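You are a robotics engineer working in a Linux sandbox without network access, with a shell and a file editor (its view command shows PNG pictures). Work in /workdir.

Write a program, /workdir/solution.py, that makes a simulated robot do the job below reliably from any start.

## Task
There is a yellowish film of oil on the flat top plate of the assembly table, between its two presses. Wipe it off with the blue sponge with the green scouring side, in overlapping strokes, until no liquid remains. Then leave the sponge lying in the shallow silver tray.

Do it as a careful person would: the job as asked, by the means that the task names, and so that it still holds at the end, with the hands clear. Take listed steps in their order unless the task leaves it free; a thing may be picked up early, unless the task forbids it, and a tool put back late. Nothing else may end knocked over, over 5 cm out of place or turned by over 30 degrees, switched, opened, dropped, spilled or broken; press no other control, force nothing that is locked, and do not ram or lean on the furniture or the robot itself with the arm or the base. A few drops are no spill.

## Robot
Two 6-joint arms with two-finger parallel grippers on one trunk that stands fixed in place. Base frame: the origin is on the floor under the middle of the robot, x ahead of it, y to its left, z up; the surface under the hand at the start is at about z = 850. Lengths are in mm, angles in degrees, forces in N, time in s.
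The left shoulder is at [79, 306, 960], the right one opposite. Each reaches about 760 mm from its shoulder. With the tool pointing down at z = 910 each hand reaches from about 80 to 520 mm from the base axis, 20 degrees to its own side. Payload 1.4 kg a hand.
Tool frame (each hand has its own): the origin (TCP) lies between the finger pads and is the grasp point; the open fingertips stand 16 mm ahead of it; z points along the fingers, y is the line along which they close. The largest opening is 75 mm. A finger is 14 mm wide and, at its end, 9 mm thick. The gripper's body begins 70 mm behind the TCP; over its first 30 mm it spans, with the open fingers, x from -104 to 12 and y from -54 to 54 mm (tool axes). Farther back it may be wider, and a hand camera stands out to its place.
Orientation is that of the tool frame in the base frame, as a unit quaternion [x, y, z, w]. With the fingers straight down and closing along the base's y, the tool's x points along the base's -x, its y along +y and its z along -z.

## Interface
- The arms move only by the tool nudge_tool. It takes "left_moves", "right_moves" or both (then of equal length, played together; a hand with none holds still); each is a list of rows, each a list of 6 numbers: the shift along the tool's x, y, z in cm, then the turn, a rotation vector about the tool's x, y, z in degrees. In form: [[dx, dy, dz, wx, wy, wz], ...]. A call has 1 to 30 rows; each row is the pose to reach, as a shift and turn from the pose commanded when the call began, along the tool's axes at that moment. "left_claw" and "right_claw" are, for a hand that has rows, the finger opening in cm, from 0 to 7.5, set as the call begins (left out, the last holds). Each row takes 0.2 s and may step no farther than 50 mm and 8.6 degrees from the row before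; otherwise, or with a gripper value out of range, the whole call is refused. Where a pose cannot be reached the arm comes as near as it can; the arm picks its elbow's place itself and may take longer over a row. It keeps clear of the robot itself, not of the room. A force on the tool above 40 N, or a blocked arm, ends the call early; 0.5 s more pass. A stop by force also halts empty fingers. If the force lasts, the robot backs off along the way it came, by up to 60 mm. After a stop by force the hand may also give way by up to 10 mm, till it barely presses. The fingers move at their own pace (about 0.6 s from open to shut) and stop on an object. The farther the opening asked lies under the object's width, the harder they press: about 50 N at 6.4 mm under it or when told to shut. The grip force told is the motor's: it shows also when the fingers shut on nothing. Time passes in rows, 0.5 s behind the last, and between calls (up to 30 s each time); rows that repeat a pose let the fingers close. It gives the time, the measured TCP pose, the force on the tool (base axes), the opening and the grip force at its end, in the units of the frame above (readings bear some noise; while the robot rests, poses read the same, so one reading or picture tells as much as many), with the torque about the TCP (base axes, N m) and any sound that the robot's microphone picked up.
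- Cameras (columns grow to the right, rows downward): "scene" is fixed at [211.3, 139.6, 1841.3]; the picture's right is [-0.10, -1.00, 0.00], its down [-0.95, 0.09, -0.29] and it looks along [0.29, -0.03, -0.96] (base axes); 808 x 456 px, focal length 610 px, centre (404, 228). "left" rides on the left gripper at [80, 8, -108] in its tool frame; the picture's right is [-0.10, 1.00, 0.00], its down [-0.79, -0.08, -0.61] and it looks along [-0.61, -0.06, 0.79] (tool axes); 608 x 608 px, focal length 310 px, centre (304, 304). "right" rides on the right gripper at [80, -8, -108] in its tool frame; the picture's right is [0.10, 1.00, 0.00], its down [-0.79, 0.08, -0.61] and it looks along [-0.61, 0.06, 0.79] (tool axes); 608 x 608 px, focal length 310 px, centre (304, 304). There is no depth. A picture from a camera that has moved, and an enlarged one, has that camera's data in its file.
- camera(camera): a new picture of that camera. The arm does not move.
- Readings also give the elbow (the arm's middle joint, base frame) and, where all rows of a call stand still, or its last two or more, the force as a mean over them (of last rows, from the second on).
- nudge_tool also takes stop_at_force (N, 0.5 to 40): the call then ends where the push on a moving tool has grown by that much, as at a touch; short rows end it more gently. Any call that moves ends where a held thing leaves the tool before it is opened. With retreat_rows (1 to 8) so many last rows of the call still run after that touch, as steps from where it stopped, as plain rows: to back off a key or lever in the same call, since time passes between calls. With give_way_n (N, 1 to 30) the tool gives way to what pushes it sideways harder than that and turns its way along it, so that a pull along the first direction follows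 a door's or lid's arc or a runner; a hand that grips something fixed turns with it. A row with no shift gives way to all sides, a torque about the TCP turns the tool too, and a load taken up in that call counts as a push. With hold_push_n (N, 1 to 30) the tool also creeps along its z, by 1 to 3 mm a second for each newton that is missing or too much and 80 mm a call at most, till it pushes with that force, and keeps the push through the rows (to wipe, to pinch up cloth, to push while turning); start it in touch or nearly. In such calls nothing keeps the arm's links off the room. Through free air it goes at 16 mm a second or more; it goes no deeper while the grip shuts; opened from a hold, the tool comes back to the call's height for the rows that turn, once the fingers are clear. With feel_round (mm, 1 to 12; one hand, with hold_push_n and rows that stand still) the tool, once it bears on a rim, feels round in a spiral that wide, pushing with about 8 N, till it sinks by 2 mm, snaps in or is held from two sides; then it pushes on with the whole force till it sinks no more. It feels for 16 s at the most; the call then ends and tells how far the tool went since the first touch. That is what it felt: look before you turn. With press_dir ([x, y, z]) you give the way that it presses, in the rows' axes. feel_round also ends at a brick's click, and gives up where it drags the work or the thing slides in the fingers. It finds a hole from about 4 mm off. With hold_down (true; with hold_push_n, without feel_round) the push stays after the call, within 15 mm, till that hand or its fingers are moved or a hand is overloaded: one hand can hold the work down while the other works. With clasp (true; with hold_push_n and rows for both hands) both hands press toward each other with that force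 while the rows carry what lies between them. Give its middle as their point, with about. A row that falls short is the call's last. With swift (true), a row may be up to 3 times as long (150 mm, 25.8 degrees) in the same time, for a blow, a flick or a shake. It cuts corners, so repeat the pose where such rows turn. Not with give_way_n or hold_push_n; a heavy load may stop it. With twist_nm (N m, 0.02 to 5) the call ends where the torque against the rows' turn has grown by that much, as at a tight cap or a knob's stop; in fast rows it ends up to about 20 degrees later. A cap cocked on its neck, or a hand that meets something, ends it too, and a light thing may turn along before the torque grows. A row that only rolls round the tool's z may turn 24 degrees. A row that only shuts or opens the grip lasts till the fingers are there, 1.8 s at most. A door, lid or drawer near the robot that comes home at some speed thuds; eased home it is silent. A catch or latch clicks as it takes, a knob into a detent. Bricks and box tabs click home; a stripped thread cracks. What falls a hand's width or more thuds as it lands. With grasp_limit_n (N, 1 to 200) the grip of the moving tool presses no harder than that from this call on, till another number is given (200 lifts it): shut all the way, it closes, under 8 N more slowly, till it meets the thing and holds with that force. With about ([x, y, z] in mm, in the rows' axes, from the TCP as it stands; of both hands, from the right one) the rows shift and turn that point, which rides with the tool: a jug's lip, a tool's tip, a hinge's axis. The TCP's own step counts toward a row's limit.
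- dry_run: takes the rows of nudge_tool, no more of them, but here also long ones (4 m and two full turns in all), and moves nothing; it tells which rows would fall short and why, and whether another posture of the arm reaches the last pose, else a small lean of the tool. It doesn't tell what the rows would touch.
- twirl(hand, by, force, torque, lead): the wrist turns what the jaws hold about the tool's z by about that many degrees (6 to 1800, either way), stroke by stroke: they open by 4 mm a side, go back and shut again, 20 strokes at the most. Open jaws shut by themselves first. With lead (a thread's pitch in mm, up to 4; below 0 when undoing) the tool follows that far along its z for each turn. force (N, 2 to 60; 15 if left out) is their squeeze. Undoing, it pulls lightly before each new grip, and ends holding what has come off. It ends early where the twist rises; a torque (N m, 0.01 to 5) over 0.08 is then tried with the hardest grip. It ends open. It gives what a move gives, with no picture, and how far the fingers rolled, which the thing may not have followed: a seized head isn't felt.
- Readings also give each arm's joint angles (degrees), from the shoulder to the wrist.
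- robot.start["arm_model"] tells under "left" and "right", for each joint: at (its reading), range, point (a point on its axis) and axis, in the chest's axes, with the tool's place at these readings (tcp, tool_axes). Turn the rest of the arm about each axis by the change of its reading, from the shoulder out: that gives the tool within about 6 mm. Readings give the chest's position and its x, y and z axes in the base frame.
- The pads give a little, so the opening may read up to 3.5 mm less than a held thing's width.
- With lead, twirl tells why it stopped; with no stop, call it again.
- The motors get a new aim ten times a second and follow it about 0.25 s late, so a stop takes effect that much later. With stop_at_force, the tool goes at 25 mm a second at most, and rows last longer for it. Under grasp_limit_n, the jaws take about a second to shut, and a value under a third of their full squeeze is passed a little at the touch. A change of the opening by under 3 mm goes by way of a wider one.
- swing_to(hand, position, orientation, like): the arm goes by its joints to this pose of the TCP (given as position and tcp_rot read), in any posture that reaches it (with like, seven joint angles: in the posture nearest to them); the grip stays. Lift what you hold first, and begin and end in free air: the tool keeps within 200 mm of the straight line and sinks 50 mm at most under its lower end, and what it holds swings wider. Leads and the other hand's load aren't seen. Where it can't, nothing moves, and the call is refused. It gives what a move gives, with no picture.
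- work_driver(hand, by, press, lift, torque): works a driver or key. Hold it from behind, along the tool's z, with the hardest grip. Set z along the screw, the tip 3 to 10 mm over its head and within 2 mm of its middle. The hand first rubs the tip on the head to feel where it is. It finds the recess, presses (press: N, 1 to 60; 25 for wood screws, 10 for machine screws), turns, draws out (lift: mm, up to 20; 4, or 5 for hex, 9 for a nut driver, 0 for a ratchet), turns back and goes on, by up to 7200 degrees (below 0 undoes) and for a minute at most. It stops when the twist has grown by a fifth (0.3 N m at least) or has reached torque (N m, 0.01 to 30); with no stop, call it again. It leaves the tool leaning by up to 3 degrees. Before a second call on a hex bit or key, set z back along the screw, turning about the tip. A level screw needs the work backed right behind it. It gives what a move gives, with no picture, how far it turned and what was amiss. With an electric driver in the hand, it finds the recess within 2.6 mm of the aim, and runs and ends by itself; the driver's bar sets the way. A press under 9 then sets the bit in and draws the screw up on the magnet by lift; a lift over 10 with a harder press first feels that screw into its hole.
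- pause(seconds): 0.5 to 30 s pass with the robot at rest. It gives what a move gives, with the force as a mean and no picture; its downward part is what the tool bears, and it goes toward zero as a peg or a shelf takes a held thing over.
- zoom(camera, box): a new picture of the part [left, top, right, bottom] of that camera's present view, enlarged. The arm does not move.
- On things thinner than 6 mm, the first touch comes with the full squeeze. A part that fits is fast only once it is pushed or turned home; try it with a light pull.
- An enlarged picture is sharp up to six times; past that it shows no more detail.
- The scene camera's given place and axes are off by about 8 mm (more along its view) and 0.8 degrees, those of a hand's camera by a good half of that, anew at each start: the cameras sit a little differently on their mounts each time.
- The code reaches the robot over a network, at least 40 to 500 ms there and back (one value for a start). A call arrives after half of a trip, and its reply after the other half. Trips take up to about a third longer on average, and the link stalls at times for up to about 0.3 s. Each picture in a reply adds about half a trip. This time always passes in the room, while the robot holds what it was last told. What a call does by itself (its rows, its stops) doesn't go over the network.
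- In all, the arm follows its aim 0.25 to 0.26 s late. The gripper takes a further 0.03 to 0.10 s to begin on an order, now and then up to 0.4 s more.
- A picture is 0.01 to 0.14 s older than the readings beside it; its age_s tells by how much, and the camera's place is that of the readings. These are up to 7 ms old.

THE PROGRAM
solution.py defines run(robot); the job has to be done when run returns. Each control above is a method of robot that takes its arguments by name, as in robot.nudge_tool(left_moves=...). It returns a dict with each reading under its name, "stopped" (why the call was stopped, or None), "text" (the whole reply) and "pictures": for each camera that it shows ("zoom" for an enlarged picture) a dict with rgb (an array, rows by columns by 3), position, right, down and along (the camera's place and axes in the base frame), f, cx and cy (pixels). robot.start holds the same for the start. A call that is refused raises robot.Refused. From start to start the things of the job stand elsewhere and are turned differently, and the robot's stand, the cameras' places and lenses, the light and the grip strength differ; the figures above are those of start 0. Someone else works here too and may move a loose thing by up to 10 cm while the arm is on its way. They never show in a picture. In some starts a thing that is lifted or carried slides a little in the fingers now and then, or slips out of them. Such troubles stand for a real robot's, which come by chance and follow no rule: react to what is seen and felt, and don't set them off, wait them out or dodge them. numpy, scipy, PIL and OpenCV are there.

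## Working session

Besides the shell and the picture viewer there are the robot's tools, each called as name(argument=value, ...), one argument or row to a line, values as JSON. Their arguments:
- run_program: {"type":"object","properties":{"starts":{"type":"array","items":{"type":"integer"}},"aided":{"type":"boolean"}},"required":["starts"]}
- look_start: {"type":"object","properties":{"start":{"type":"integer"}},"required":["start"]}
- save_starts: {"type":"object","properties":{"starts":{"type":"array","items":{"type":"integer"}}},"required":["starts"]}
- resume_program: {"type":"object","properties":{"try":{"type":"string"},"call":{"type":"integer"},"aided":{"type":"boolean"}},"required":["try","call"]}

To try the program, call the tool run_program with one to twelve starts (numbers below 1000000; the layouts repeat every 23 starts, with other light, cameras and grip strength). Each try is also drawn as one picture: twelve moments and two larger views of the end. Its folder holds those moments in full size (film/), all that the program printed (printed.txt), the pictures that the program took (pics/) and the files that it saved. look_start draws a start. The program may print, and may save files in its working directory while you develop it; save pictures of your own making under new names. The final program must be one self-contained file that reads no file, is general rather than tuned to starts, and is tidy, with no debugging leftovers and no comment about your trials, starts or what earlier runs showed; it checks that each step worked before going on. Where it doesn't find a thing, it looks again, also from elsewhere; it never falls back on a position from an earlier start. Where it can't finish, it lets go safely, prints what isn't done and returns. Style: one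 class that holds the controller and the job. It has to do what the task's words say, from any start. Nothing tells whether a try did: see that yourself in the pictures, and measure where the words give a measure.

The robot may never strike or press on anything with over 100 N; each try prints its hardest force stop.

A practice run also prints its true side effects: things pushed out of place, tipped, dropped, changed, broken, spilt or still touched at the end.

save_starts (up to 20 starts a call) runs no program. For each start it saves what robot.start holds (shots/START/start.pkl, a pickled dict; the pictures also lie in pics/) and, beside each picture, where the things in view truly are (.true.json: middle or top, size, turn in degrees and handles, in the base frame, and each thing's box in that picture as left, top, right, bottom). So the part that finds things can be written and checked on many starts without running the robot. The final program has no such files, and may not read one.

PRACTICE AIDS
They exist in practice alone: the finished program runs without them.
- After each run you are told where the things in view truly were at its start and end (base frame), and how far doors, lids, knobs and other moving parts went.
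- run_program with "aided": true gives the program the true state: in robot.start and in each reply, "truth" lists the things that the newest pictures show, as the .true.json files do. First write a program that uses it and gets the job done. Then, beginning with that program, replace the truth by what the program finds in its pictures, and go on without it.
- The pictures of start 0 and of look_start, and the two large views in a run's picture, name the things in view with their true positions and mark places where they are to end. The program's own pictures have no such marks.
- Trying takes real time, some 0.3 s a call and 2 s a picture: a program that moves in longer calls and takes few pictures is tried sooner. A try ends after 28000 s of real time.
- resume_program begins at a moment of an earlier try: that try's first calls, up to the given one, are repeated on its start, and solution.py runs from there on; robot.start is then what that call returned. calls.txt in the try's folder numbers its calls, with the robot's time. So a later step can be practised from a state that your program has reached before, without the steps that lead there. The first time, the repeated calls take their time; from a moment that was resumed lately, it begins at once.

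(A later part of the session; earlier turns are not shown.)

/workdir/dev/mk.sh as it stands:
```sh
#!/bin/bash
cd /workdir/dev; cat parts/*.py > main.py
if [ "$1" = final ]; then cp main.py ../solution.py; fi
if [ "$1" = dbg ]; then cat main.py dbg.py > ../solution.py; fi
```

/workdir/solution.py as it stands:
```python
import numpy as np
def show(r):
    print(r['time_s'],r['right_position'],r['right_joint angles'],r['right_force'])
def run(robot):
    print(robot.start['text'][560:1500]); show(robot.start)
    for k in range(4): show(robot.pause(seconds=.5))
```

```bash
cd /workdir/dev; sed -n 401,900p parts/d_cls.py
```

```text
        yield self.scene_picture()
        yield self.scene_picture(from_frame(self.table, (250, 0)), 300)
        if self.grip is not None:
            return
        for x, y, heading in ((10, -20, 0), (10, 20, 45), (170, -10, 10)):
            place = from_frame(self.table, (x, y, TABLE_Z + 130))
            self.travel("right", np.append(place, (heading, 0, 12)))
            picture, pose = self.hand_picture("right"), self.pose("right")
            axes, seen = tool_axes(pose), np.ones(picture["rgb"].shape[:2], np.float32)
            seen[int(picture["cy"]) - 45:] = 0
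            self.park("right")
            yield {**picture, **{name: axes @ picture[name] for name in ("right", "down", "along")},
                   "position": pose[:3] + axes @ picture["position"], "seen": seen}

    def locate_table(self):
        for _ in range(2):
            self.scene_error = 0.0
            picture = self.scene_picture()
            table, score, distance = find_table({**picture, "seen": 0 * picture["seen"] + 1})
            if score > 0.24:
                self.table, self.scene_error = table, distance
                return
        raise RuntimeError("the table was not found")

    def locate_tray(self):
        for picture in self.views():
            tray, score = find_tray(picture, from_frame(self.table, (290, 0)), 260)
            if score > 0.33:
                self.tray = refine_tray(self.scene_picture(tray, 150), tray)
                return
        raise RuntimeError("the tray was not found")

    def locate_sponge(self):
        """Finds the sponge, and tells whether it still lies where it was last seen."""
        for picture in self.views():
            sponge, share = find_sponge(picture, from_frame(self.table, (270, 0)), 330, 3,
                                        np.arange(0, 180, 6.0), TABLE_Z + SPONGE_REST)
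            if share > 0.15:
                break
        else:
            raise RuntimeError("the sponge was not found")
        closer, share = find_sponge(self.scene_picture(sponge, 85), sponge, 14, 1,
                                    sponge[2] + np.arange(-12, 12.1, 1), self.sponge_z(sponge))
        before, self.sponge = self.sponge, closer if share > 0.15 else sponge
        return before is not None and same_place(self.sponge, before)

    def oil_in(self, picture, least, smallest):
        """Patches of oil between the presses, as lists of points; and the table that is in view."""
        cells = grid(from_frame(self.table, (200, 0)), 220, 2)
        local = into_frame(self.table, cells)
        sponge = np.any(sponge_colours(picture["rgb"]), 0)
        covered = (top_view(picture, picture["seen"] * ~sponge, cells, TABLE_Z) < 0.99)
        bare = (~ndimage.binary_dilation(covered, iterations=4) & (local[..., 0] > 6)
                & (np.abs(local[..., 1]) < 200)
                & (np.abs(into_frame(self.tray, cells)) > TRAY_RIM + 10).any(-1))
        if not bare.any():
            return [], cells[bare]
        oil, yellow = find_oil(picture, cells, bare, least)
        labels, count = ndimage.label(oil)
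        patches = [labels == label for label in range(1, count + 1)]
        patches = sorted((patch for patch in patches if 4 * patch.sum() >= smallest),
                         key=lambda patch: -yellow[patch].sum())
        return [cells[patch] for patch in patches], cells[bare]

    def locate_oil(self):
        for picture in self.views():
            patches, _ = self.oil_in(picture, 0.06, 500)
            if patches:
                self.oil = np.vstack([self.oil, patches[0]])
                return

    def sight(self, hand):
        """The shift and twist of a hand's readings that its view of the lying sponge gives."""
        pose, (position, axes) = self.pose(hand), self.read_tool(hand)
        middle = np.append(self.sponge[:2], self.sponge_z(self.sponge))
        lying, tool = attitude([self.sponge[2], 0, 0]), tool_axes(pose)
        seen = fit_sponge(self.hand_picture(hand), (middle - pose[:3]) @ tool, tool.T @ lying)
        if seen is None:
            raise RuntimeError(f"the {hand} hand does not see the sponge where it lay")
        if tray_gap(self.tray, self.sponge) > 0:
            tool = lying @ seen[1].T
        return middle - tool @ seen[0] - position, axes.T @ tool

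    def register(self, hand):
        """Ties a hand's readings to the scene, by a look at the sponge from a safe distance."""
        z = self.sponge_z(self.sponge)

        def poses(points):
            return beside(self.sponge, z, points[..., :3], points[..., 3] - self.sponge[2])

        def cost(points):
            room = self.room(hand, poses(points), JAWS_OPEN)
            return shortfall(room, 2 * ROOMY) + 0.05 * np.linalg.norm(points[:, :3] - HOVER, axis=1)

        best = self.minimise(cost, (-170, -50, 70, -100), (-40, 50, 95, 100), 200, 6)[0]
        self.travel(hand, poses(best), jaws=JAWS_OPEN)
        shift, twist = self.sight(hand)
        self.park(hand)
        if not self.locate_sponge():
            raise RuntimeError("the sponge has been moved")
        if np.linalg.norm(shift) > 60 or Rotation.from_matrix(twist).magnitude() > np.radians(14):
            raise RuntimeError("the cameras disagree about the sponge")
        self.shift[hand], self.twist[hand] = shift, twist
        self.registered.add(hand)
        for other in set(HANDS) - self.registered:
            self.shift[other] = shift * (1, 1, 0)

    def align(self, hand):
        """Sharpens the registration by a close look, unless the sponge has been moved."""
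        shift, twist = self.sight(hand)
        turned = np.degrees(Rotation.from_matrix(twist.T @ self.twist[hand]).magnitude())
        if np.linalg.norm(shift - self.shift[hand]) > 16 or turned > 9:
            self.registered.discard(hand)
            raise RuntimeError("the sponge is not where it lay")
        self.shift[hand], self.twist[hand] = shift, twist

    def check_grip(self, hand):
        """Measures how the sponge sits between the fingers."""
        seen = fit_sponge(self.hand_picture(hand), *self.grip, SPONGE_PINCH)
        if seen is None or self.reading[hand + "_grip_force"] < 0.8:
            raise RuntimeError("the sponge is not between the fingers")
        self.grip = seen
        middle, axes = self.planned_grip()
        turned = np.degrees(Rotation.from_matrix(axes.T @ seen[1]).magnitude())
        if np.linalg.norm(seen[0] - middle) > 16 or turned > 14:
            raise RuntimeError("the sponge has slid in the fingers")

    # ------------------------------------------------------------ the job

    @staticmethod
    def planned_grip():
        axes = tool_axes(beside((0, 0, 0), 0, GRIP)).T
        return -axes @ GRIP, axes

    def drag(self, goal_cost):
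        """Draws the lying sponge to a better place, with the fingertips on its top."""
        plans = {hand: self.plan_drag(hand, goal_cost) for hand in HANDS}
        hand = min(HANDS, key=lambda hand: plans[hand][1] - 4 * (hand in self.registered))
        if hand not in self.registered:
            self.register(hand)
            plans[hand] = self.plan_drag(hand, goal_cost)
        poses = plans[hand][0]
        if self.room(hand, poses, JAWS_PRESS).min() < TIGHT / 2:
            raise RuntimeError("the sponge is out of reach")
        lift = np.append(UP, (0, 0, 0))
        self.travel(hand, poses[0], jaws=JAWS_PRESS)
        self.align(hand)
        self.at_sponge.add(hand)
        self.go(hand, poses[1] + 14 * lift, STEADY, 2.5)
        self.follow(hand, poses[1], SLOW)
        self.follow(hand, poses[1], SLOW, (0, DRAG_FORCE))
        self.follow(hand, poses[2:], SLOW, (DRAG_FORCE, DRAG_FORCE))
        self.follow(hand, poses[-1], SLOW, (DRAG_FORCE, 0))
        self.follow(hand, poses[-1] + 30 * lift, SLOW)
        self.at_sponge.discard(hand)

    def drag_within_reach(self, hand):
        def goal_cost(sponges):
            ends = sponges[:, -1]
            room = np.maximum(self.grasp_room(hand, ends), self.grasp_room(hand, ends + (0, 0, 180)))
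            floor = self.free_floor(sponges)
            oil = self.oil[::8]
            to_oil = box_distance(into_frame(ends[:, None], np.tile(oil, (len(ends), 1, 1))),
                                  [np.stack([-SPONGE[:2], SPONGE[:2]], -1).ravel()])
            return (shortfall(room, 1.6 * ROOMY) + shortfall(floor[:, -1], 20)
                    + shortfall(floor.min(1), np.minimum(floor[:, 0], 8))
                    + 0.3 * shortfall(to_oil.min(1, initial=50), 10))

        self.drag(goal_cost)

    def drag_into_tray(self):
        def goal_cost(sponges):
            margin = tray_margin(self.tray, sponges[:, -1])
            return 0.5 * shortfall(margin, 18) + 2 * shortfall(margin, 9)

        self.drag(goal_cost)

    def pick(self, hand, sponge):
        z = self.sponge_z(sponge)
        self.travel(hand, beside(sponge, z, HOVER), jaws=JAWS_OPEN)
        self.align(hand)
        self.go(hand, beside(sponge, z, POISED), STEADY, 1.5)
        self.align(hand)
        self.settle(hand, beside(sponge, z, POISED), 1.5)
        self.at_sponge.add(hand)
        self.go(hand, beside(sponge, z, GRIP), SLOW, 2.5)
        self.set_jaws(hand, JAWS_HOLD)
        self.grip = self.planned_grip()
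        self.lift(hand)

    def lift(self, hand, press=0.0):
        pose = self.pose(hand)
        if press:
            self.follow(hand, pose, SLOW, (press, 0))
        self.go(hand, pose + np.append(UP * CARRY_HEIGHT, (0, 0, 0)), SLOW, 5.0)
        self.check_grip(hand)

    def stroke(self, hand):
        """Wipes over the oil in a zigzag, and back the same way."""
        poses, up = self.plan_strokes(hand), np.append(UP, (0, 0, 0))
        self.travel(hand, poses[0] + CARRY_HEIGHT * up)
        self.follow(hand, poses[0], SLOW)
        self.follow(hand, poses[0], SLOW, (0, WIPE_FORCE))
        poses += np.clip(self.pose(hand)[2] - poses[0, 2], -8, 4) * up
        self.follow(hand, np.vstack([poses[1:], poses[-2::-1]]), STEADY, (WIPE_FORCE, WIPE_FORCE))
        self.lift(hand, WIPE_FORCE)

    def step_aside(self, hand, targets):
        """Takes the held sponge to where neither it nor the arm hides these points of the table."""
        here = self.pose(hand)

        def plan(points):
            sponges = np.c_[from_frame(self.table, points[:, :2]), points[:, 2]]
            return sponges, self.holding_poses(sponges, CARRY_HEIGHT)

        def cost(points):
            sponges, poses = plan(points)
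            return (0.5 * self.hiding(hand, poses, targets) + shortfall(self.free_floor(sponges), 10)
                    + shortfall(self.room(hand, poses, JAWS_HOLD), ROOMY) + 0.01 * effort(poses - here))

        best = self.minimise(cost, (35, -190, -90), (300, 190, 90), 200, 7)[0]
        self.travel(hand, plan(best[None])[1][0])

    def oil_left(self):
        """Looks closely at the wiped place: the oil still there, and the share of it in view."""
        middle = self.oil.mean(0)
        patches, bare = self.oil_in(self.scene_picture(middle, 130), 0.035, 24)
        left = [patch for patch in patches if np.linalg.norm(patch.mean(0) - middle) < 95]
        in_view = cKDTree(np.vstack([bare, (0, 0)])).query(self.oil)[0] < 3
        return left, in_view.mean()

    def wipe(self, hand):
        if not len(self.oil):
            self.step_aside(hand, self.sponge[None, :2])
            self.locate_oil()
        if not len(self.oil):
            raise RuntimeError("no oil was found")
        for _ in range(4):
            self.stroke(hand)
            self.step_aside(hand, self.oil[::max(1, len(self.oil) // 25)])
            left, _ = self.oil_left()
            if not left:
                self.clean = True
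                return
            self.oil = np.vstack([self.oil] + left)
        raise RuntimeError("oil is still left")

    def place(self, hand):
        for _ in range(4):
            self.check_grip(hand)
            self.locate_tray()
            (over, down), _ = self.plan_place(hand, self.grip)
            if self.room(hand, down, JAWS_RELEASE) < 0:
                raise RuntimeError("the tray is out of this hand's reach")
            grip = self.grip
            self.travel(hand, over, 2.5)
            self.check_grip(hand)
            if np.linalg.norm(self.grip[0] - grip[0]) < 4:
                break
        self.follow(hand, down, SLOW)
        self.let_go(hand)

    def let_go(self, hand):
        """Opens the fingers, with the sponge set down first, and lifts them clear of it."""
        pose = self.pose(hand)
        if self.grip is not None and self.reading[hand + "_grip_force"] > 0.8:
            axes = tool_axes(pose)
            bottom = (pose[:3] + (sponge_slab(-SPONGE_REST) @ self.grip[1].T + self.grip[0]) @ axes.T)
            pose[2] -= np.clip(bottom[:, 2].min() - TRAY_FLOOR_Z, 0, CARRY_HEIGHT + 10)
            self.follow(hand, pose, SLOW)
        self.grip = None
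        if self.jaws[hand] == JAWS_HOLD:
            self.set_jaws(hand, JAWS_RELEASE)
        rise = TABLE_Z + SPONGE_REST + HOVER[2] - pose[2]
        if rise > 10:
            self.follow(hand, pose + np.append(turn((-0.3 * rise, 0, rise), pose[3]), (0, 0, 0)), SLOW)
        self.at_sponge.discard(hand)

    def withdraw(self):
        for hand in sorted(set(HANDS) - self.parked, key=HANDS.index):
            if hand in self.at_sponge:
                self.let_go(hand)
            self.park(hand)

    def advance(self):
        """Looks at the table, and does the next part of the job; True once nothing is left."""
        self.locate_tray()
        self.locate_sponge()
        if not len(self.oil):
            self.locate_oil()
        if self.clean and tray_gap(self.tray, self.sponge) < -10:
            if tray_margin(self.tray, self.sponge) > 2:
                return True
            self.drag_into_tray()
            return False
        prices = {hand: self.plan_place(hand, self.planned_grip())[1] for hand in HANDS}
        hand = min(HANDS, key=lambda hand: prices[hand] - 5 * (hand == "right"))
        ways = self.sponge + [(0, 0, 0), (0, 0, 180)]
        if self.grasp_room(hand, ways).max() < 18:
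            self.drag_within_reach(hand)
        elif hand not in self.registered:
            self.register(hand)
        else:
            self.pick(hand, ways[self.grasp_room(hand, ways).argmax()])
            if not self.clean:
                self.wipe(hand)
            self.place(hand)
        return False

    def run(self):
        self.locate_table()
        self.parked = {hand for hand in HANDS
                       if self.hiding(hand, self.pose(hand)[None], self.work_area()) < 0.2}
        for _ in range(14):
            try:
                self.withdraw()
                if self.advance():
                    print("The oil is wiped off and the sponge lies in the tray.")
                    return
            except (RuntimeError, self.robot.Refused) as setback:
                print(f"Trying anew: {setback}.")
        self.withdraw()
        print("Not done.")


def run(robot):
    Wiper(robot).run()
```

```bash
cd /workdir/dev; cat dbg.py; echo ------; cat t2.py; echo -----; cat t5.py; echo -----; cat t6.py; echo ----; cat t7.py; ls ../runs; ls ../runs/015* | head -40
```

```text
import pickle, traceback
np.set_printoptions(precision=1,suppress=True,linewidth=200)
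OUT=open('dbg.txt','w'); _print=print
def print(*a):
    _print(*a,file=OUT,flush=True)
    if not str(a[0]).lstrip()[:1].isdigit(): _print(*a)
LOG=[]; TRUTH={}; DEPTH=[0]
def note(r):
    for t in r.get('truth') or []:
        if t['name']=='sponge':
            C=np.array(t['corners']); e=[C[(i+1)%4]-C[i] for i in range(4)]; v=e[int(np.argmax([np.hypot(*v[:2]) for v in e]))]
            TRUTH['raw']=t; TRUTH['s']=np.r_[t['centre'],np.degrees(np.arctan2(v[1],v[0]))%180,t['top_z']]
        if t['name']=='weighing tray' and 'top' in t: TRUTH['t']=np.r_[t['top'][:2],t['yaw']]
class Spy:
    def __init__(s,r): s.r=r; s.start=r.start; s.Refused=r.Refused; note(r.start)
    def __getattr__(s,n):
        def f(**k):
            r=getattr(s.r,n)(**k); note(r)
            if 'reach' in r['text'] or 'sound' in r['text'] or 'heard' in r['text']: print('   !!',[l for l in r['text'].split('\n') if 'reach' in l or 'sound' in l or 'heard' in l])
            return r
        return f
def trace(name):
    f=getattr(Wiper,name)
    def g(s,*a,**k):
        DEPTH[0]+=1
        try: out=f(s,*a,**k)
        finally: DEPTH[0]-=1
        h=a[0] if a and isinstance(a[0],str) else None; x=''
        if name in('settle','travel','go'): x='want %s err %s room %.0f'%(a[1],s.pose(h)-a[1],s.room(h,s.pose(h),s.jaws[h]))
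        if name=='follow': x='err %s press %s F %s true %s'%(s.pose(h)-np.atleast_2d(a[1])[-1],a[3] if len(a)>3 else '',s.reading[h+'_force'],TRUTH.get('s'))
        if name=='send': x='cmd %s read %s ik %s'%(solve_arm(h,*s.command[h])[0],np.delete(s.reading[h+'_joint angles'],2),s.read_joints(h))
        if name=='sight': x='shift %s twist %s true %s'%(out[0],Rotation.from_matrix(out[1]).as_rotvec(degrees=True),TRUTH.get('s'))
        if name=='check_grip':
            m,A=s.planned_grip(); p=s.pose(h); T=tool_axes(p)
            x='off %s rot %s grip %s/%s believed %s true %s'%(A.T@(s.grip[0]-m),angles_of(A.T@s.grip[1]),s.reading[h+'_opening'],s.reading[h+'_grip_force'],np.r_[p[:3]+T@s.grip[0],angles_of(T@s.grip[1])],TRUTH.get('s'))
        if name=='locate_sponge': x='%s true %s margin %.1f truemargin %.1f'%(s.sponge,TRUTH.get('s'),tray_margin(s.tray,s.sponge),tray_margin(TRUTH['t'],TRUTH['s'][[0,1,3]]) if len(TRUTH)==3 else np.nan)
        if name=='locate_tray': x='%s true %s'%(s.tray,TRUTH.get('t'))
        if name=='locate_table': x='%s %s'%(s.table,s.scene_error)
        if name=='locate_oil': x='%d mm2 %s'%(4*len(s.oil),(s.oil.min(0),s.oil.max(0)) if len(s.oil) else '')
        if name=='oil_left': x='%s view %.2f'%([(4*len(p),p.mean(0)) for p in out[0]],out[1])
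        if name=='plan_place': x='%s price %.1f'%(out[0][1],out[1])
        if name in('hand_picture','scene_picture'):
            import inspect; LOG.append((inspect.stack()[1].function,h or 'zoom',dict(table=s.table,tray=s.tray,sponge=s.sponge,oil=s.oil,grip=s.grip,pose=s.pose(h) if h else None,time=s.reading['time_s'],read=s.read_tool(h) if h else None,way=s.last_way.get(h),force=s.reading.get(str(h)+'_force')),{**out,'seen':out['seen'].astype(bool)} if 'seen' in out else out,dict(TRUTH))); return out
        print('%5.1f %s%s %s %s'%(s.reading['time_s'],' '*DEPTH[0],name,(h or ' ')[0],x)); return out
    setattr(Wiper,name,g)
for n in 'send travel go follow sight check_grip locate_sponge locate_tray locate_table locate_oil oil_left plan_place hand_picture scene_picture register drag pick stroke step_aside place park let_go'.split(): trace(n)
def run(robot):
    try: Wiper(Spy(robot)).run()
    except Exception: print(traceback.format_exc())
    pickle.dump(LOG,open('log.pkl','wb'))
------
import geo,time,sys; from main import *
np.set_printoptions(precision=0,suppress=True,linewidth=190)
class Fake:
    Refused=ValueError
    def __init__(s,n): s.start=geo.load(n)
def setup(n):
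    w=Wiper(Fake(n)); o=geo.off(n)[:2]; w.table=np.r_[o+[350,-40],0.]; w.tray=np.array(geo.TRAY[n%23]); c,y=geo.sponge_of(geo.truth(n)); w.sponge=np.r_[c[:2],y]
    g=grid(o+[468,-35],36,4).reshape(-1,2); w.oil=g[np.linalg.norm(g-g.mean(0),axis=1)<38]
    return w
if __name__=='__main__':
  for n in range(23):
    w=setup(n); t=time.time(); g=w.planned_grip(); P={h:w.plan_place(h,g) for h in HANDS}; h=min(HANDS,key=lambda h:P[h][1]-5*(h=='right')); d=P[h][0][1]
    A=tool_axes(d); mid=d[:3]+A@g[0]; S=A@g[1]; ang=angles_of(S); ly=np.r_[(mid-16*S[:,2])[:2],ang[0]]
    ways=w.sponge+[(0,0,0),(0,0,180)]; gr=w.grasp_room(h,ways).max(); line=''
    if gr<18:
        def drag(goal_cost):
            global line
            pl={k:w.plan_drag(k,goal_cost) for k in HANDS}; k=min(HANDS,key=lambda k:pl[k][1]); p=pl[k][0]
            line='drag %s %.0f room %.0f from %s by %s'%(k[0],pl[k][1],w.room(k,p,36).min(),p[1,[0,1,3]],(p[-1]-p[1])[[0,1,3]])
        w.drag=drag; w.drag_within_reach(h)
    w.grip=g; st=w.plan_strokes(h)
    print('%2d %s price %3.0f/%3.0f margin %2.0f room %s ang %s | grasp %3.0f %s | strokes head %.0f n %d len %s room %.0f | %.1fs'%(n,h[0],P['right'][1],P['left'][1],tray_margin(w.tray,ly),w.room(h,P[h][0],72),ang,gr,line,st[0,3],len(st),np.linalg.norm(np.diff(st[:,:2],axis=0),axis=1)[::2],w.room(h,st,55).min(),time.time()-t))
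-----
from t2 import *
class R(Wiper):
    pass
def sim(w):
    st={h:w.pose(h) for h in HANDS}; w.pose=lambda h: st[h].copy(); w.log=[]
    def follow(h,poses,step,press=None,jaws=None):
        P=np.vstack([st[h],poses]); S=np.concatenate([np.linspace(a,b,12) for a,b in zip(P,P[1:])]); w.log.append('%.0f'%w.room(h,S[6:],w.jaws[h]).min()); st[h]=P[-1]
    w.follow=follow; w.settle=lambda *a:None; w.robot.swing_to=lambda **k:w.reading
    return st
if __name__=='__main__':
  for n in range(23):
    w=setup(n); st=sim(w); t=time.time(); out=''
    hid={h:w.hiding(h,w.pose(h)[None],w.work_area())[0] for h in HANDS}
    try:
      for h in HANDS:
        if hid[h]>=.2: w.park(h); out+=' %s %s room %.0f hide %.1f'%(h[0],st[h],w.room(h,st[h],75),w.hiding(h,st[h][None],w.work_area())[0])
      w.sight=lambda h:(np.zeros(3),np.eye(3)); w.locate_sponge=lambda:True; w.log.append('|')
      w.register('right'); h='right'; out+=' | %s room %.0f hide %.1f'%(st[h],w.room(h,st[h],75),w.hiding(h,st[h][None],w.work_area())[0])
    except RuntimeError as e: out+=str(e)
    print(n,'hid %.1f %.1f'%tuple(hid.values()),out,' '.join(w.log),'%.0fs'%(time.time()-t))
-----
import sys; from v2 import *
np.set_printoptions(precision=1,suppress=True,linewidth=200)
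m,A=Wiper.planned_grip(); DATA={}
for pat in sys.argv[1:]:
 for name,log in logs(pat):
    for tag,c,st,p,t in log:
        if tag not in('check_grip','sight'): continue
        pos,ax=st['read']; q=solve_arm(c,pos,ax)[0]
        if tag=='check_grip': s=fit_sponge(p,m,A,.065)
        else:
            if t['s'][4]>888: continue
            pose=st['pose']; tool=tool_axes(pose); mid=np.r_[st['sponge'][:2],866]; L=attitude([st['sponge'][2],0,0])
            s=fit_sponge(p,(mid-pose[:3])@tool,tool.T@L)
        if s is None: continue
        bel=np.r_[pos+ax@s[0],angles_of(ax@s[1])]
        DATA.setdefault((name,c),[]).append(dict(tag=tag,q=q,seen=s,true=t['s'],way=st['way'],time=st['time'],scene=st['sponge'],raw=t['raw']))
        if '17' in name or 'start2' == name[4:]: print(name,c[0],tag[:5],'%4.0f'%st['time'],'q',q,'true-read',t['s'][:3]-bel[:3],'yaw %.1f'%wrap(t['s'][3]-bel[3],180),bel[4:] if tag=='sight' else '',st['force'])
pickle.dump(DATA,open('data.pkl','wb'))
print(t['raw'])
----
import pickle; from main import *
np.set_printoptions(precision=1,suppress=True,linewidth=200)
D=pickle.load(open('data.pkl','rb'))
def pred(h,q,x,seen):
    p,a=place_tool(h,q+x[:6]); return p+a@seen[0]+np.r_[x[6:8],0],a@seen[1]
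def fit(h,S,prior,held=()):
    def res(x):
        r=[x/prior]
        for s in S:
            c,a=pred(h,s['q'],x,s['seen']); e=angles_of(a); e[0]=wrap(e[0]-s['true'][3],180)
            r+=[(c-s['true'][:3])/1.5,e/.7]
        for s in held:
            c,a=pred(h,s['q'],x,s['seen']); r+=[(c-s['true'][:3])/1.5,[wrap(angles_of(a)[0]-s['true'][3],180)/1.5]]
        return np.concatenate(r)
    return least_squares(res,np.zeros(8)).x
tot={}
for (name,h),L in D.items():
    H=[s for s in L if s['tag']=='check_grip' and s['q'][2]>27]
    if len(H)<5: continue
    S=[s for s in L if s['tag']=='sight' and s['time']<H[0]['time']]
    s=S[-1]; p,a=place_tool(h,s['q']); yaw=s['true'][3]+180*np.round((angles_of(a@s['seen'][1])[0]-s['true'][3])/180); T=attitude([yaw,0,0])@s['seen'][1].T; sh=s['true'][:3]-T@s['seen'][0]-p; tw=a.T@T
    E={'old':np.array([place_tool(h,k['q'])[0]+sh+place_tool(h,k['q'])[1]@tw@k['seen'][0]-k['true'][:3] for k in H])}
    for lab,ss,pr in(('last',S[-1:],[.7,.7,.7,2.5,2.5,2.5,15,15]),('all',S,[.7,.7,.7,2.5,2.5,2.5,15,15]),('all.4',S,[.4,.4,.4,2.5,2.5,2.5,15,15]),('all1.2',S,[1.2,1.2,1.2,2.5,2.5,2.5,15,15])):
        x=fit(h,ss,np.array(pr)); E[lab]=np.array([pred(h,k['q'],x,k['seen'])[0]-k['true'][:3] for k in H])
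        if lab=='all': xa=x
    x=fit(h,S,np.array([3,3,3,5,5,5,.1,.1]),H); E['best']=np.array([pred(h,k['q'],x,k['seen'])[0]-k['true'][:3] for k in H])
    print(name,h,len(S),len(H),'best',x,'all',xa)
    for k,e in E.items(): print('    %-6s rms'%k,np.sqrt((e**2).mean(0)),'max',np.abs(e).max(0)); tot.setdefault(k,[]).append(e)
for k,e in tot.items(): e=np.vstack(e); print(k,np.sqrt((e**2).mean(0)),np.abs(e).max(0))
003_start0
005_start4
006_start0
007_start0
008_start0
009_start12
010_start14
010_start16
010_start2
010_start22
010_start3
010_start8
011_start0
012_start0
013_start1
013_start10
013_start14
013_start17
013_start2
013_start20
013_start3
013_start4
014_start0
015_start1
015_start10
015_start17
015_start2
015_start20
015_start4
016_start10
017_start17
018_start17
019_start15
020_start17
../runs/015_start1:
calls.txt
dbg.txt
film
film.png
log.pkl
pics
printed.txt
solution.py

../runs/015_start10:
calls.txt
dbg.txt
film
film.png
log.pkl
pics
printed.txt
solution.py

../runs/015_start17:
calls.txt
dbg.txt
film
film.png
log.pkl
pics
printed.txt
solution.py

../runs/015_start2:
calls.txt
dbg.txt
film
film.png
log.pkl
pics
printed.txt
solution.py
```

View /workdir/start0/pics/000_scene.png

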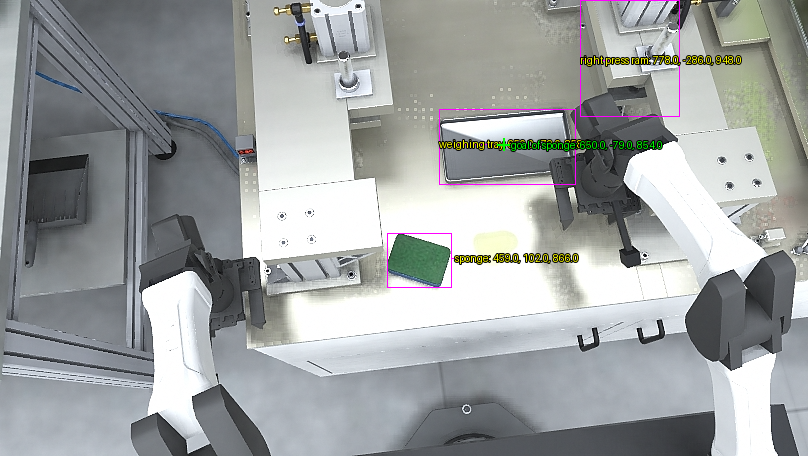

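```bash
cd /workdir/dev; ./mk.sh; time python t2.py; cat geo.py | head -60
```

```text
 0 r price   4/  6 margin 18 room [26. 26.] ang [ 77. -11.   4.] | grasp  32  | strokes head -0 n 8 len [168. 168. 168. 168.] room 31 | 2.0s
 1 r price   0/ 10 margin 22 room [33. 26.] ang [51.  0.  0.] | grasp  28  | strokes head -0 n 8 len [168. 168. 168. 168.] room 27 | 1.9s
 2 r price  10/2934 margin  9 room [20. 17.] ang [7. 6. 9.] | grasp  12 drag r 7 room 28 from [494. -66.  90.] by [-78. -18. -21.] | strokes head -0 n 8 len [168. 168. 168. 168.] room 43 | 6.4s
 3 r price   5/  2 margin  9 room [29. 37.] ang [-1.  0. -0.] | grasp -1427 drag r 9 room 31 from [497. 122.  77.] by [-113.  -34.  -75.] | strokes head -5 n 8 len [170. 170. 170. 149.] room 15 | 7.3s
 4 r price   5/  7 margin  9 room [60. 36.] ang [ 4. -1.  0.] | grasp -22 drag r 7 room 30 from [483.  86.  96.] by [-65. -58.  19.] | strokes head -0 n 8 len [168. 168. 168. 168.] room 27 | 8.6s
 5 r price   2/ 79 margin 22 room [25. 26.] ang [9. 6. 1.] | grasp   2 drag r 2 room 33 from [442. -22.  89.] by [-26. -30.  12.] | strokes head -0 n 8 len [168. 168. 168. 168.] room 35 | 8.6s
 6 r price   6/ 44 margin  9 room [27. 33.] ang [ 3. -1.  2.] | grasp -898 drag r 10 room 28 from [527.  36.  93.] by [-138.  -31.  -74.] | strokes head -0 n 8 len [168. 168. 168. 168.] room 35 | 9.7s
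 7 r price   5/  7 margin  9 room [41. 36.] ang [ 4. -0.  0.] | grasp  32  | strokes head -10 n 8 len [171. 171. 167. 171.] room 15 | 3.2s
 8 r price   6/200 margin  9 room [31. 34.] ang [26. -1.  1.] | grasp -19 drag r 4 room 33 from [448. -21.  90.] by [-35. -51.  17.] | strokes head -0 n 8 len [168. 168. 168. 168.] room 35 | 8.3s
 9 r price   5/  8 margin 14 room [26. 25.] ang [80. -9. -6.] | grasp  29  | strokes head -0 n 8 len [168. 168. 168. 168.] room 27 | 2.2s
10 r price   6/614 margin 11 room [25. 25.] ang [ 28. -11.   2.] | grasp -1372 drag r 12 room 23 from [545.  79.  76.] by [-109.  -58.  -75.] | strokes head -0 n 8 len [168. 168. 168. 168.] room 35 | 7.6s
11 r price   8/2957 margin  9 room [25. 24.] ang [-19.   6.   7.] | grasp   7 drag r 3 room 33 from [583.  17.  71.] by [-31. -28.   6.] | strokes head -0 n 8 len [168. 168. 168. 168.] room 42 | 7.1s
12 r price   2/ 86 margin 22 room [25. 25.] ang [32. -7.  1.] | grasp -730 drag l 5 room 40 from [566.  60.  16.] by [-132.   -7.  -55.] | strokes head -0 n 8 len [168. 168. 168. 168.] room 31 | 5.5s
13 r price   2/ 26 margin 22 room [27. 25.] ang [54. -9. -3.] | grasp -10 drag r 4 room 40 from [338. 116.  39.] by [ 20. -61.  48.] | strokes head -0 n 8 len [168. 168. 168. 168.] room 27 | 4.8s
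14 l price  12/  0 margin 23 room [25. 30.] ang [12.  0. -0.] | grasp -28 drag r 3 room 33 from [503. 134.  80.] by [-45. -54.  25.] | strokes head -0 n 8 len [168. 168. 168. 168.] room 43 | 5.5s
15 r price   5/ 11 margin 22 room [27. 27.] ang [ 70. -17.   7.] | grasp -23 drag r 8 room 27 from [527.  38.  93.] by [-97. -66.  13.] | strokes head -0 n 8 len [168. 168. 168. 168.] room 35 | 6.1s
16 l price   7/  0 margin 25 room [36. 28.] ang [-30.   0.  -0.] | grasp -20 drag r 4 room 33 from [471. 130.  88.] by [-50. -55.   9.] | strokes head -0 n 8 len [168. 168. 168. 168.] room 40 | 4.9s
17 r price  12/ 20 margin  9 room [17. 17.] ang [57. -6.  9.] | grasp -326 drag r 6 room 33 from [511.  29.  91.] by [-93. -37. -60.] | strokes head -0 n 8 len [168. 168. 168. 168.] room 35 | 5.9s
18 r price   0/ 96 margin 23 room [45. 36.] ang [18.  0. -0.] | grasp   7 drag r 2 room 34 from [558.  23.  83.] by [-52. -23.  16.] | strokes head -0 n 8 len [168. 168. 168. 168.] room 39 | 5.8s
19 r price   5/  0 margin 21 room [26. 34.] ang [-41.  18.   4.] | grasp -17 drag r 3 room 33 from [453.  83.  84.] by [-12. -57.  12.] | strokes head -0 n 8 len [168. 168. 168. 168.] room 31 | 4.2s
20 r price   1/  0 margin 22 room [31. 29.] ang [-5.  1.  2.] | grasp -152 drag r 3 room 35 from [450. 172.  84.] by [-45. -38.  13.] | strokes head 5 n 8 len [170. 170. 170. 170.] room 32 | 3.9s
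21 r price   7/738 margin  9 room [32. 27.] ang [31. -4.  5.] | grasp  10 drag r 7 room 28 from [446.  45.  76.] by [-26. -62.   3.] | strokes head -0 n 8 len [168. 168. 168. 168.] room 35 | 3.8s
22 r price   8/  6 margin 17 room [24. 25.] ang [ 64. -22.   9.] | grasp -89 drag r 2 room 43 from [492. 127.  76.] by [-26. -25.  15.] | strokes head -0 n 8 len [168. 168. 168. 168.] room 31 | 3.7s
import numpy as np, cv2, pickle, json
def proj(p,P):
    d=np.asarray(P,float)-p['position']
    z=d@p['along']
    return np.stack([p['cx']+p['f']*(d@p['right'])/z,p['cy']+p['f']*(d@p['down'])/z],-1)
def back(p,uv,z):
    uv=np.asarray(uv,float)
    r=p['along']+((uv[...,0:1]-p['cx'])*p['right']+(uv[...,1:2]-p['cy'])*p['down'])/p['f']
    return p['position']+r*((z-p['position'][2])/r[...,2:3])
def ortho(p,z,x0=250,x1=950,y0=-550,y1=400,res=1.5):
    xs=np.arange(x1,x0,-res); ys=np.arange(y1,y0,-res)
    X,Y=np.meshgrid(xs,ys,indexing='ij')
    uv=proj(p,np.stack([X,Y,np.full_like(X,z)],-1)).astype(np.float32)
    return cv2.remap(p['rgb'],uv[...,0]-.5,uv[...,1]-.5,cv2.INTER_LINEAR)
def load(s):
    return pickle.load(open(f'/workdir/shots/{s}/start.pkl','rb'))
def truth(s):
    return json.load(open(f'/workdir/shots/{s}/pics/000_scene.true.json'))['things']
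OFF={0:(0,0),1:(-50,0),2:(0,-150),3:(0,50),4:(-50,0),5:(-50,-100),6:(0,-50),7:(50,0),8:(-50,-100),9:(-50,0),10:(50,0),11:(100,-50),12:(0,0),13:(-50,0),14:(50,50),15:(0,-50),16:(0,50),17:(0,-50),18:(50,-50),19:(0,0),20:(-50,100),21:(0,-50),22:(50,50)}
def off(s): return np.array([*OFF[s%23],0.])
from PIL import Image
def pic(path):
    path=path.replace('.png','')
    p=json.load(open(path+'.json'))
    for k in('position','right','down','along'): p[k]=np.array(p[k])
    p['rgb']=np.array(Image.open(path+'.png').convert('RGB'))
    return p
TRAY={0: (650.0, -79.0, 88.0), 1: (658.0, -46.0, -131.0), 2: (768.0, -217.0, 97.0), 3: (597.0, -77.0, 89.0), 4: (666.0, -73.0, -86.0), 5: (716.0, -63.0, 8.0), 6: (716.0, -147.0, -87.0), 7: (651.0, -141.0, -86.0), 8: (726.0, -138.0, -64.0), 9: (624.0, -132.0, 97.0), 10: (701.0, -157.0, -128.0), 11: (759.0, -186.0, -109.0), 12: (676.0, -123.0, 37.0), 13: (675.0, -93.0, -122.0), 14: (721.0, 137.0, 9.0), 15: (696.0, 27.0, -105.0), 16: (712.0, 22.0, 151.0), 17: (701.0, 45.0, 147.0), 18: (748.0, -134.0, -162.0), 19: (654.0, -48.0, -47.0), 20: (678.0, 0.0, 172.0), 21: (759.0, -167.0, -59.0), 22: (707.0, 74.0, -103.0)}
def sponge_of(t):
    t=[x for x in t if x['name']=='sponge'][0]
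    C=np.array(t['corners']); e=[C[(i+1)%4]-C[i] for i in range(4)]; L=[np.hypot(*v[:2]) for v in e]; v=e[int(np.argmax(L))]
    return np.array(t['centre']),np.degrees(np.arctan2(v[1],v[0]))%180
real	2m9.249s
user	2m5.445s
sys	0m3.328s
```

```bash
cd /workdir/runs; grep -v " send " 015_start17/dbg.txt | cut -c1-260 | head -90
```

```text
  0.0 locate_table   [350.  -73.2   0.2] 2
 17.1   follow r err [-1.4  0.9  3.6 -0.1 -0.5  0.4] press  F [0.2, 2.2, -3.2] true [501.   54.  866.  110.9 882. ]
 17.1  travel r want [ 211.7 -380.   977.7   12.9    0.    20.8] err [-1.4  0.9  3.6 -0.1 -0.5  0.4] room 75
 18.0 park r 
 18.0 locate_tray   [700.   60.8 147.5] true [701.  45. 147.]
 18.0 locate_sponge   [501.   69.7 111. ] true [501.   54.  866.  110.9 882. ] margin -114.5 truemargin -114.5
 18.0 locate_oil   3332 mm2 (array([ 442. , -102.5]), array([498. , -30.5]))
 18.0 plan_place r [648.8  58.3 886.1  57.6 -14.1  54.1] price 12.9
 18.0 plan_place l [627.2  81.4 889.4   0.5  22.   56.7] price 18.6
 36.1    follow r err [-0.1  1.4  0.1  0.3 -0.2  0.5] press  F [-7.4, -3.8, -2.9] true [501.   54.  866.  110.9 882. ]
 36.1   travel r want [501.5  29.1 936.   90.9   0.   44. ] err [-0.1  1.4  0.1  0.3 -0.2  0.5] room 50
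 36.1   sight r shift [  2.8   7.1 -11.9] twist [-3.   3.7  1.9] true [501.   54.  866.  110.9 882. ]
 50.9     follow r err [-0.8 -1.1 -0.6 -0.1  0.5 -0.7] press  F [-0.9, 3.5, -2.2] true [501.   54.  866.  110.9 882. ]
 50.9    travel r want [ 230.9 -380.   985.7   19.9    0.    20.1] err [-0.8 -1.1 -0.6 -0.1  0.5 -0.7] room 73
 51.8   park r 
 51.8   locate_sponge   [501.   69.7 111. ] true [501.   54.  866.  110.9 882. ] margin -114.5 truemargin -114.5
 51.8  register r 
 65.5   follow r err [ 0.4  0.5  4.3 -0.2 -0.7  0.3] press  F [-6.8, -3.1, -1.3] true [501.   54.  866.  110.9 882. ]
 66.6  travel r want [509.7   5.1 928.   91.8   0.   44. ] err [-1.   0.6 -0.   0.2  0.4 -0. ] room 72
 66.6  sight r shift [  3.6   8.6 -12.1] twist [-3.1  3.4  2.2] true [501.   54.  866.  110.9 882. ]
 68.7   follow r err [ 3.   2.   4.5 -0.  -1.   0.7] press  F [-2.3, -2.1, 0.4] true [501.   54.  866.  110.9 882. ]
 69.8  go r want [508.4  45.1 906.   91.8   0.   44. ] err [ 0.1 -0.1 -1.1 -0.3  0.3 -0.1] room 33
 71.4  follow r err [0.1 2.1 1.6 0.2 0.1 0.5] press  F [3.6, 1.2, 4.2] true [501.   55.  866.  110.6 882. ]
 73.1  follow r err [-1.1 -0.1 -1.7 -0.   0.3  0.2] press (0, 3.0) F [-2.9, -1.6, 3.3] true [501.   54.  866.  110.6 882. ]
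 83.7  follow r err [ -4.9 -12.  -17.2  -0.4  -1.4  -3.5] press (3.0, 3.0) F [2.2, 0.6, 1.2] true [444.    6.  896.   56.6 950. ]
 85.4  follow r err [-1.9 -4.  -9.7  0.1 -0.6 -1.9] press (3.0, 0) F [0.7, -0.1, -1.7] true [495.  -13.  866.  174.9 882. ]
 87.7  follow r err [-0.3  0.6 -5.4  0.2 -0.2 -0.9] press  F [1.4, 1.4, -3.1] true [495.  -13.  866.  174.9 882. ]
 87.7 drag   
 99.7   follow r err [ 0.1 -0.9 -2.1 -0.1  0.6 -0.4] press  F [-0.5, 2.1, -2.4] true [495.  -13.  866.  174.9 882. ]
 99.7  travel r want [ 210.  -380.   979.    14.1    0.    23.8] err [ 0.1 -0.9 -2.1 -0.1  0.6 -0.4] room 77
100.7 park r 
100.7 locate_tray   [700.   60.8 147.5] true [701.  45. 147.]
100.7 locate_sponge   [496.    2.7 175. ] true [495.  -13.  866.  174.9 882. ] margin -149.0 truemargin -151.4
100.7 plan_place r [627.8  72.7 879.9  57.3   1.3  51.8] price 9.5
100.7 plan_place l [627.   81.  889.3   1.6  22.   56.4] price 19.1
118.3   follow r err [ 0.4  0.   5.1  0.3  0.5 -0.1] press  F [-3.0, -5.1, -1.4] true [495.  -13.  866.  174.9 882. ]
119.4  travel r want [456.2   6.2 928.   -5.    0.   44. ] err [-1.1 -3.  -1.4 -0.2 -0.6 -0.1] room 40
119.4  sight r shift [ 6.3  4.1 -7.9] twist [ 3.3  1.  -3. ] true [495.  -13.  866.  174.9 882. ]
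121.8   follow r err [-2.3  0.5 -4.5  0.2 -0.9 -0.4] press  F [2.6, 3.5, 0.8] true [495.  -13.  866.  174.9 882. ]
125.1  go r want [466.1   5.3 906.   -5.    0.   44. ] err [-0.3  0.4 -0.6  0.2  0.2 -0.1] room 41
125.1  sight r shift [  4.3   6.4 -10.5] twist [ 3.3  1.3 -2.8] true [495.  -13.  866.  174.9 882. ]
132.0   follow r err [ 0.2 -0.2  0.3 -0.1 -0.2 -0.4] press  F [-0.1, 0.1, 0.8] true [495.  -13.  866.  174.9 882. ]
132.0  go r want [470.1   5.  873.   -5.    0.   44. ] err [ 0.2 -0.2  0.3 -0.1 -0.2 -0.4] room 34
135.7   follow r err [-1.9 -1.8 -5.8 -0.  -0.5 -0.5] press  F [0.2, -0.4, -1.4] true [493.  -15.  886.  174.2 903. ]
136.8  go r want [470.5   4.9 899.8  -5.   -0.   43.9] err [ 1.1  0.4  3.  -0.1 -0.1 -0. ] room 49
136.8  check_grip r off [ 1.4  0.9 -0.1] rot [-0.2 -0.3  1.4] grip 55.6/3.3 believed [499.    3.8 895.6  -5.3  -0.3   1.2] true [496.  -12.  895.  174.9 911. ]
136.8 pick r 
142.3  follow r err [-0.5  1.1 -3.3  0.4 -0.1 -0.4] press  F [-1.5, -0.8, 0.9] true [ 432.  -122.   914.   134.5  932. ]
142.3 travel r want [412.9 -88.8 913.6 -45.8  -5.5  42.5] err [-0.5  1.1 -3.3  0.4 -0.1 -0.4] room 60
142.3 check_grip r off [ 2.1  0.3 -0.4] rot [-0.6 -0.2  0.9] grip 55.6/3.2 believed [ 431.6 -107.9  901.9  -46.    -5.8   -0.9] true [ 432.  -122.   914.   134.5  932. ]
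147.9  follow r err [-0.6  0.2  0.3  0.   0.5  0.4] press  F [1.1, 3.9, -0.7] true [ 406.  -183.   914.   148.2  936. ]
147.9 travel r want [ 383.  -153.8  912.8  -31.1   -0.9   50.2] err [-0.6  0.2  0.3  0.   0.5  0.4] room 83
147.9 check_grip r off [ 1.9  0.4 -0.6] rot [-0.6 -0.   0.8] grip 55.6/3.9 believed [ 407.1 -168.2  908.6  -31.7   -0.4    7.3] true [ 406.  -183.   914.   148.2  936. ]
151.4  follow r err [-0.7 -0.8 -1.8  0.3 -0.1 -0.3] press  F [-3.6, -5.3, -0.6] true [ 457.  -116.   916.   153.7  937. ]
151.4 travel r want [432.6 -86.6 916.7 -25.1  -2.4  50.4] err [-0.7 -0.8 -1.8  0.3 -0.1 -0.3] room 78
151.4 check_grip r off [ 1.3 -0.1 -0.8] rot [-1.  -0.1  0.5] grip 55.6/3.6 believed [457.2 -99.4 910.1 -25.8  -2.4   6.6] true [ 458.  -116.   916.   153.4  938. ]
156.0  follow r err [ 0.8 -0.8  1.3 -0.5  0.1  0.4] press  F [1.8, 3.1, 0.0] true [ 428.  -174.   907.   164.6  926. ]
156.0 travel r want [ 403.5 -150.7  909.9  -17.3   -4.2   46. ] err [ 0.8 -0.8  1.3 -0.5  0.1  0.4] room 62
156.0 check_grip r off [ 1.7  0.8 -0.9] rot [0.3 0.1 0.4] grip 55.6/3.7 believed [ 431.1 -159.9  904.4  -17.5   -4.     2.8] true [ 428.  -174.   907.   164.6  926. ]
160.1  follow r err [ 0.5  3.3  1.1 -0.2  0.9 -0. ] press  F [-2.4, -1.7, -0.3] true [429.  -36.  909.  174.9 927. ]
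160.1 travel r want [400.7 -20.  915.2  -2.8   4.   44.4] err [ 0.5  3.3  1.1 -0.2  0.9 -0. ] room 83
160.1 check_grip r off [ 1.6  0.3 -0.5] rot [-1.  -0.6  0.9] grip 55.6/4.0 believed [428.8 -17.3 909.   -4.    4.3   1.2] true [429.  -36.  909.  174.9 927. ]
164.1  follow r err [ 0.  -0.9 -0.6  0.2 -0.5 -0.3] press  F [-0.8, 2.0, -0.4] true [404.  -71.  898.    9.7 917. ]
164.1 travel r want [377.4 -59.1 906.6   9.    3.7  49. ] err [ 0.  -0.9 -0.6  0.2 -0.5 -0.3] room 74
164.1 check_grip r off [ 2.4  0.5 -0.8] rot [-0.3  0.1  0.4] grip 55.6/3.8 believed [405.8 -54.7 900.6   9.    3.2   5.1] true [404. -71. 898.   7. 917.]
171.0  follow r err [-0.6 -0.7  1.2 -0.3  0.2 -0. ] press  F [-6.3, -2.7, 0.1] true [611.  -12.  901.   16.6 918. ]
171.0 travel r want [589.3  -9.9 909.8  18.4  -2.2  50. ] err [-0.6 -0.7  1.2 -0.3  0.2 -0. ] room 54
171.0 check_grip r off [ 0.8  0.6 -0.9] rot [0.  0.3 0.1] grip 55.6/3.7 believed [614.7  -1.7 905.9  18.2  -1.8   6.1] true [611.  -12.  901.   16.6 918. ]
178.2  follow r err [-0.1 -0.7 -1.8  0.2 -0.7 -0.2] press  F [-0.9, -2.6, -1.0] true [419.   64.  904.   20.3 921. ]
178.2 travel r want [391.4  74.4 915.8  21.1   1.   46.4] err [-0.1 -0.7 -1.8  0.2 -0.7 -0.2] room 38
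178.2 check_grip r off [ 1.8  0.5 -0.7] rot [-0.4 -0.3  0.3] grip 55.6/3.4 believed [417.3  84.4 907.3  21.   -0.1   2.5] true [419.   64.  904.   20.5 921. ]
192.6  follow r err [ 0.4  0.4  2.9 -0.  -0.3  0.5] press  F [-8.5, -2.5, -1.6] true [683.  -97.  896.   20.3 917. ]
192.6 travel r want [ 663.2 -102.5  906.1   22.6    6.4   45.6] err [ 0.4  0.4  2.9 -0.  -0.3  0.5] room 63
192.6 check_grip r off [ 1.6  0.5 -0.7] rot [-0.7 -0.6  0.4] grip 55.6/4.3 believed [688.9 -90.3 902.5  21.8   5.5   2.4] true [683.  -97.  896.   20.9 917. ]
201.6  follow r err [-3.  -0.5 -2.6 -0.2  0.2 -0.7] press  F [3.6, 1.8, -0.3] true [ 430.  -161.   897.    22.3  919. ]
201.6 travel r want [ 411.8 -163.9  910.8   24.5    7.3   46.3] err [-3.  -0.5 -2.6 -0.2  0.2 -0.7] room 39
201.6 check_grip r off [ 2.2  1.1 -0.9] rot [0.1 0.2 0.4] grip 55.6/3.6 believed [ 433.9 -150.9  901.3   24.4    7.6    2. ] true [ 430.  -161.   897.    22.3  919. ]
211.3  follow r err [ 2.4 -2.4 -2.3 -0.1  0.2  0.1] press  F [11.4, 3.7, 2.2] true [708.  -95.  890.   25.7 911. ]
213.5 travel r want [ 688.7 -100.6  906.1   28.6    4.4   49.7] err [ 0.4 -0.3 -2.2  0.3  0.2  0.1] room 46
213.5 check_grip r off [ 1.6  0.6 -0.8] rot [-0.7 -0.1  0.2] grip 55.6/3.8 believed [713.3 -86.4 899.   28.2   4.6   5.9] true [706.  -95.  889.   26.6 910. ]
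224.1  follow r err [ 3.7  1.5  6.8 -0.2 -0.9  1.4] press  F [2.6, 2.5, -0.3] true [ 405.  -171.   910.    42.8  931. ]
225.2 travel r want [ 382.7 -182.   913.2   41.4   -7.9   50.1] err [ 0.8 -0.3  1.1 -0.1 -0.2  0.3] room 53
225.2 check_grip r off [ 2.4  0.2 -1.2] rot [-0.7 -0.3  0.2] grip 55.6/3.8 believed [ 405.7 -163.4  909.4   40.5   -8.3    6.7] true [ 402.  -173.   905.    42.8  924. ]
231.2  follow r err [-1.8 -0.5 -1.1  0.4  0.1 -0. ] press  F [-3.7, -3.2, 0.6] true [442.   21.  904.   45.5 922. ]
231.2 travel r want [423.5  20.2 916.   42.6  -7.1  48.5] err [-1.8 -0.5 -1.1  0.4  0.1 -0. ] room 54
231.2 check_grip r off [ 2.   0.5 -0.8] rot [0.1 0.4 0.5] grip 55.6/3.7 believed [442.6  39.  909.3  43.1  -6.6   4.9] true [442.   21.  904.   45.5 922. ]
236.3  follow r err [ 0.4  0.   0.2  0.   0.2 -0.3] press  F [-3.3, -0.5, -0.7] true [465.  -31.  907.   61.7 926. ]
236.3 travel r want [454.9 -42.5 918.3  60.9  -8.1  44.9] err [ 0.4  0.   0.2  0.   0.2 -0.3] room 76
236.3 check_grip r off [ 2.2  0.8 -0.4] rot [-0.2 -0.3  0.7] grip 55.6/3.5 believed [469.2 -17.9 911.4  60.7  -8.2   1.4] true [465.  -31.  907.   61.7 926. ]
236.3  check_grip r off [ 2.4  0.7 -0.5] rot [-0.3 -0.3  0.7] grip 55.6/3.5 believed [469.4 -17.7 911.4  60.7  -8.2   1.4] true [465.  -31.  907.   61.7 926. ]
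```

```bash
cd /workdir; cat dev/probe.py | head -60; cut -c1-200 runs/020_start17/printed.txt | head -60
```

```text
import pickle
def run(robot):
    w=Wiper(robot); rng=np.random.default_rng(1); out=[]
    hand='right'
    o,F=w.read_tool(hand)
    while len(out)<900:
        p=rng.uniform([120,-460,870,-50,-20,-15],[400,80,1130,100,20,55])
        A=tool_axes(p); q=solve_arm(hand,p[:3],A)[0]
        if (q<JOINT_LOW+2).any() or (q>JOINT_HIGH-2).any(): continue
        row=np.r_[(p[:3]-o)@F/10,Rotation.from_matrix(F.T@A).as_rotvec(degrees=True)]
        try: r=robot.dry_run(right_moves=[row.tolist()])
        except robot.Refused as e: print(e); continue
        out.append((p,r['text']))
    for p,t in out[:6]: print(p.round(),t[:400])
    pickle.dump(out,open('probe.pkl','wb'))
296.4, -177.6, 1060.5]
right joints allow a turn about the tool's z of: [0.0, -90.0]
chest position: [0.1, 0.1, 960.2]
chest axes: [[1.0, 0.0, 0.0], [0.0, 1.0, 0.0], [0.0, 0.0, 1.0]]
247.7 [639.5, 51.3, 917.0] [27.8, 68.6, 0.0, 26.4, 33.1, 69.6, -24.9] [-22.4, -11.6, -4.0]
248.5 [633.1, 47.6, 888.7] [27.7, 69.8, 0.0, 28.5, 33.2, 69.5, -24.9] [14.1, 6.4, 0.1]
249.7 [636.0, 49.0, 893.1] [27.7, 70.0, 0.0, 27.7, 32.9, 69.5, -24.8] [12.5, 6.2, 0.4]
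250.9 [636.1, 49.0, 893.1] [27.7, 69.9, 0.0, 27.8, 32.9, 69.5, -24.8] [11.5, 6.7, 0.4]
252.1 [636.0, 49.0, 893.1] [27.7, 69.9, 0.0, 27.8, 32.9, 69.5, -24.8] [12.5, 6.1, 0.3]
```

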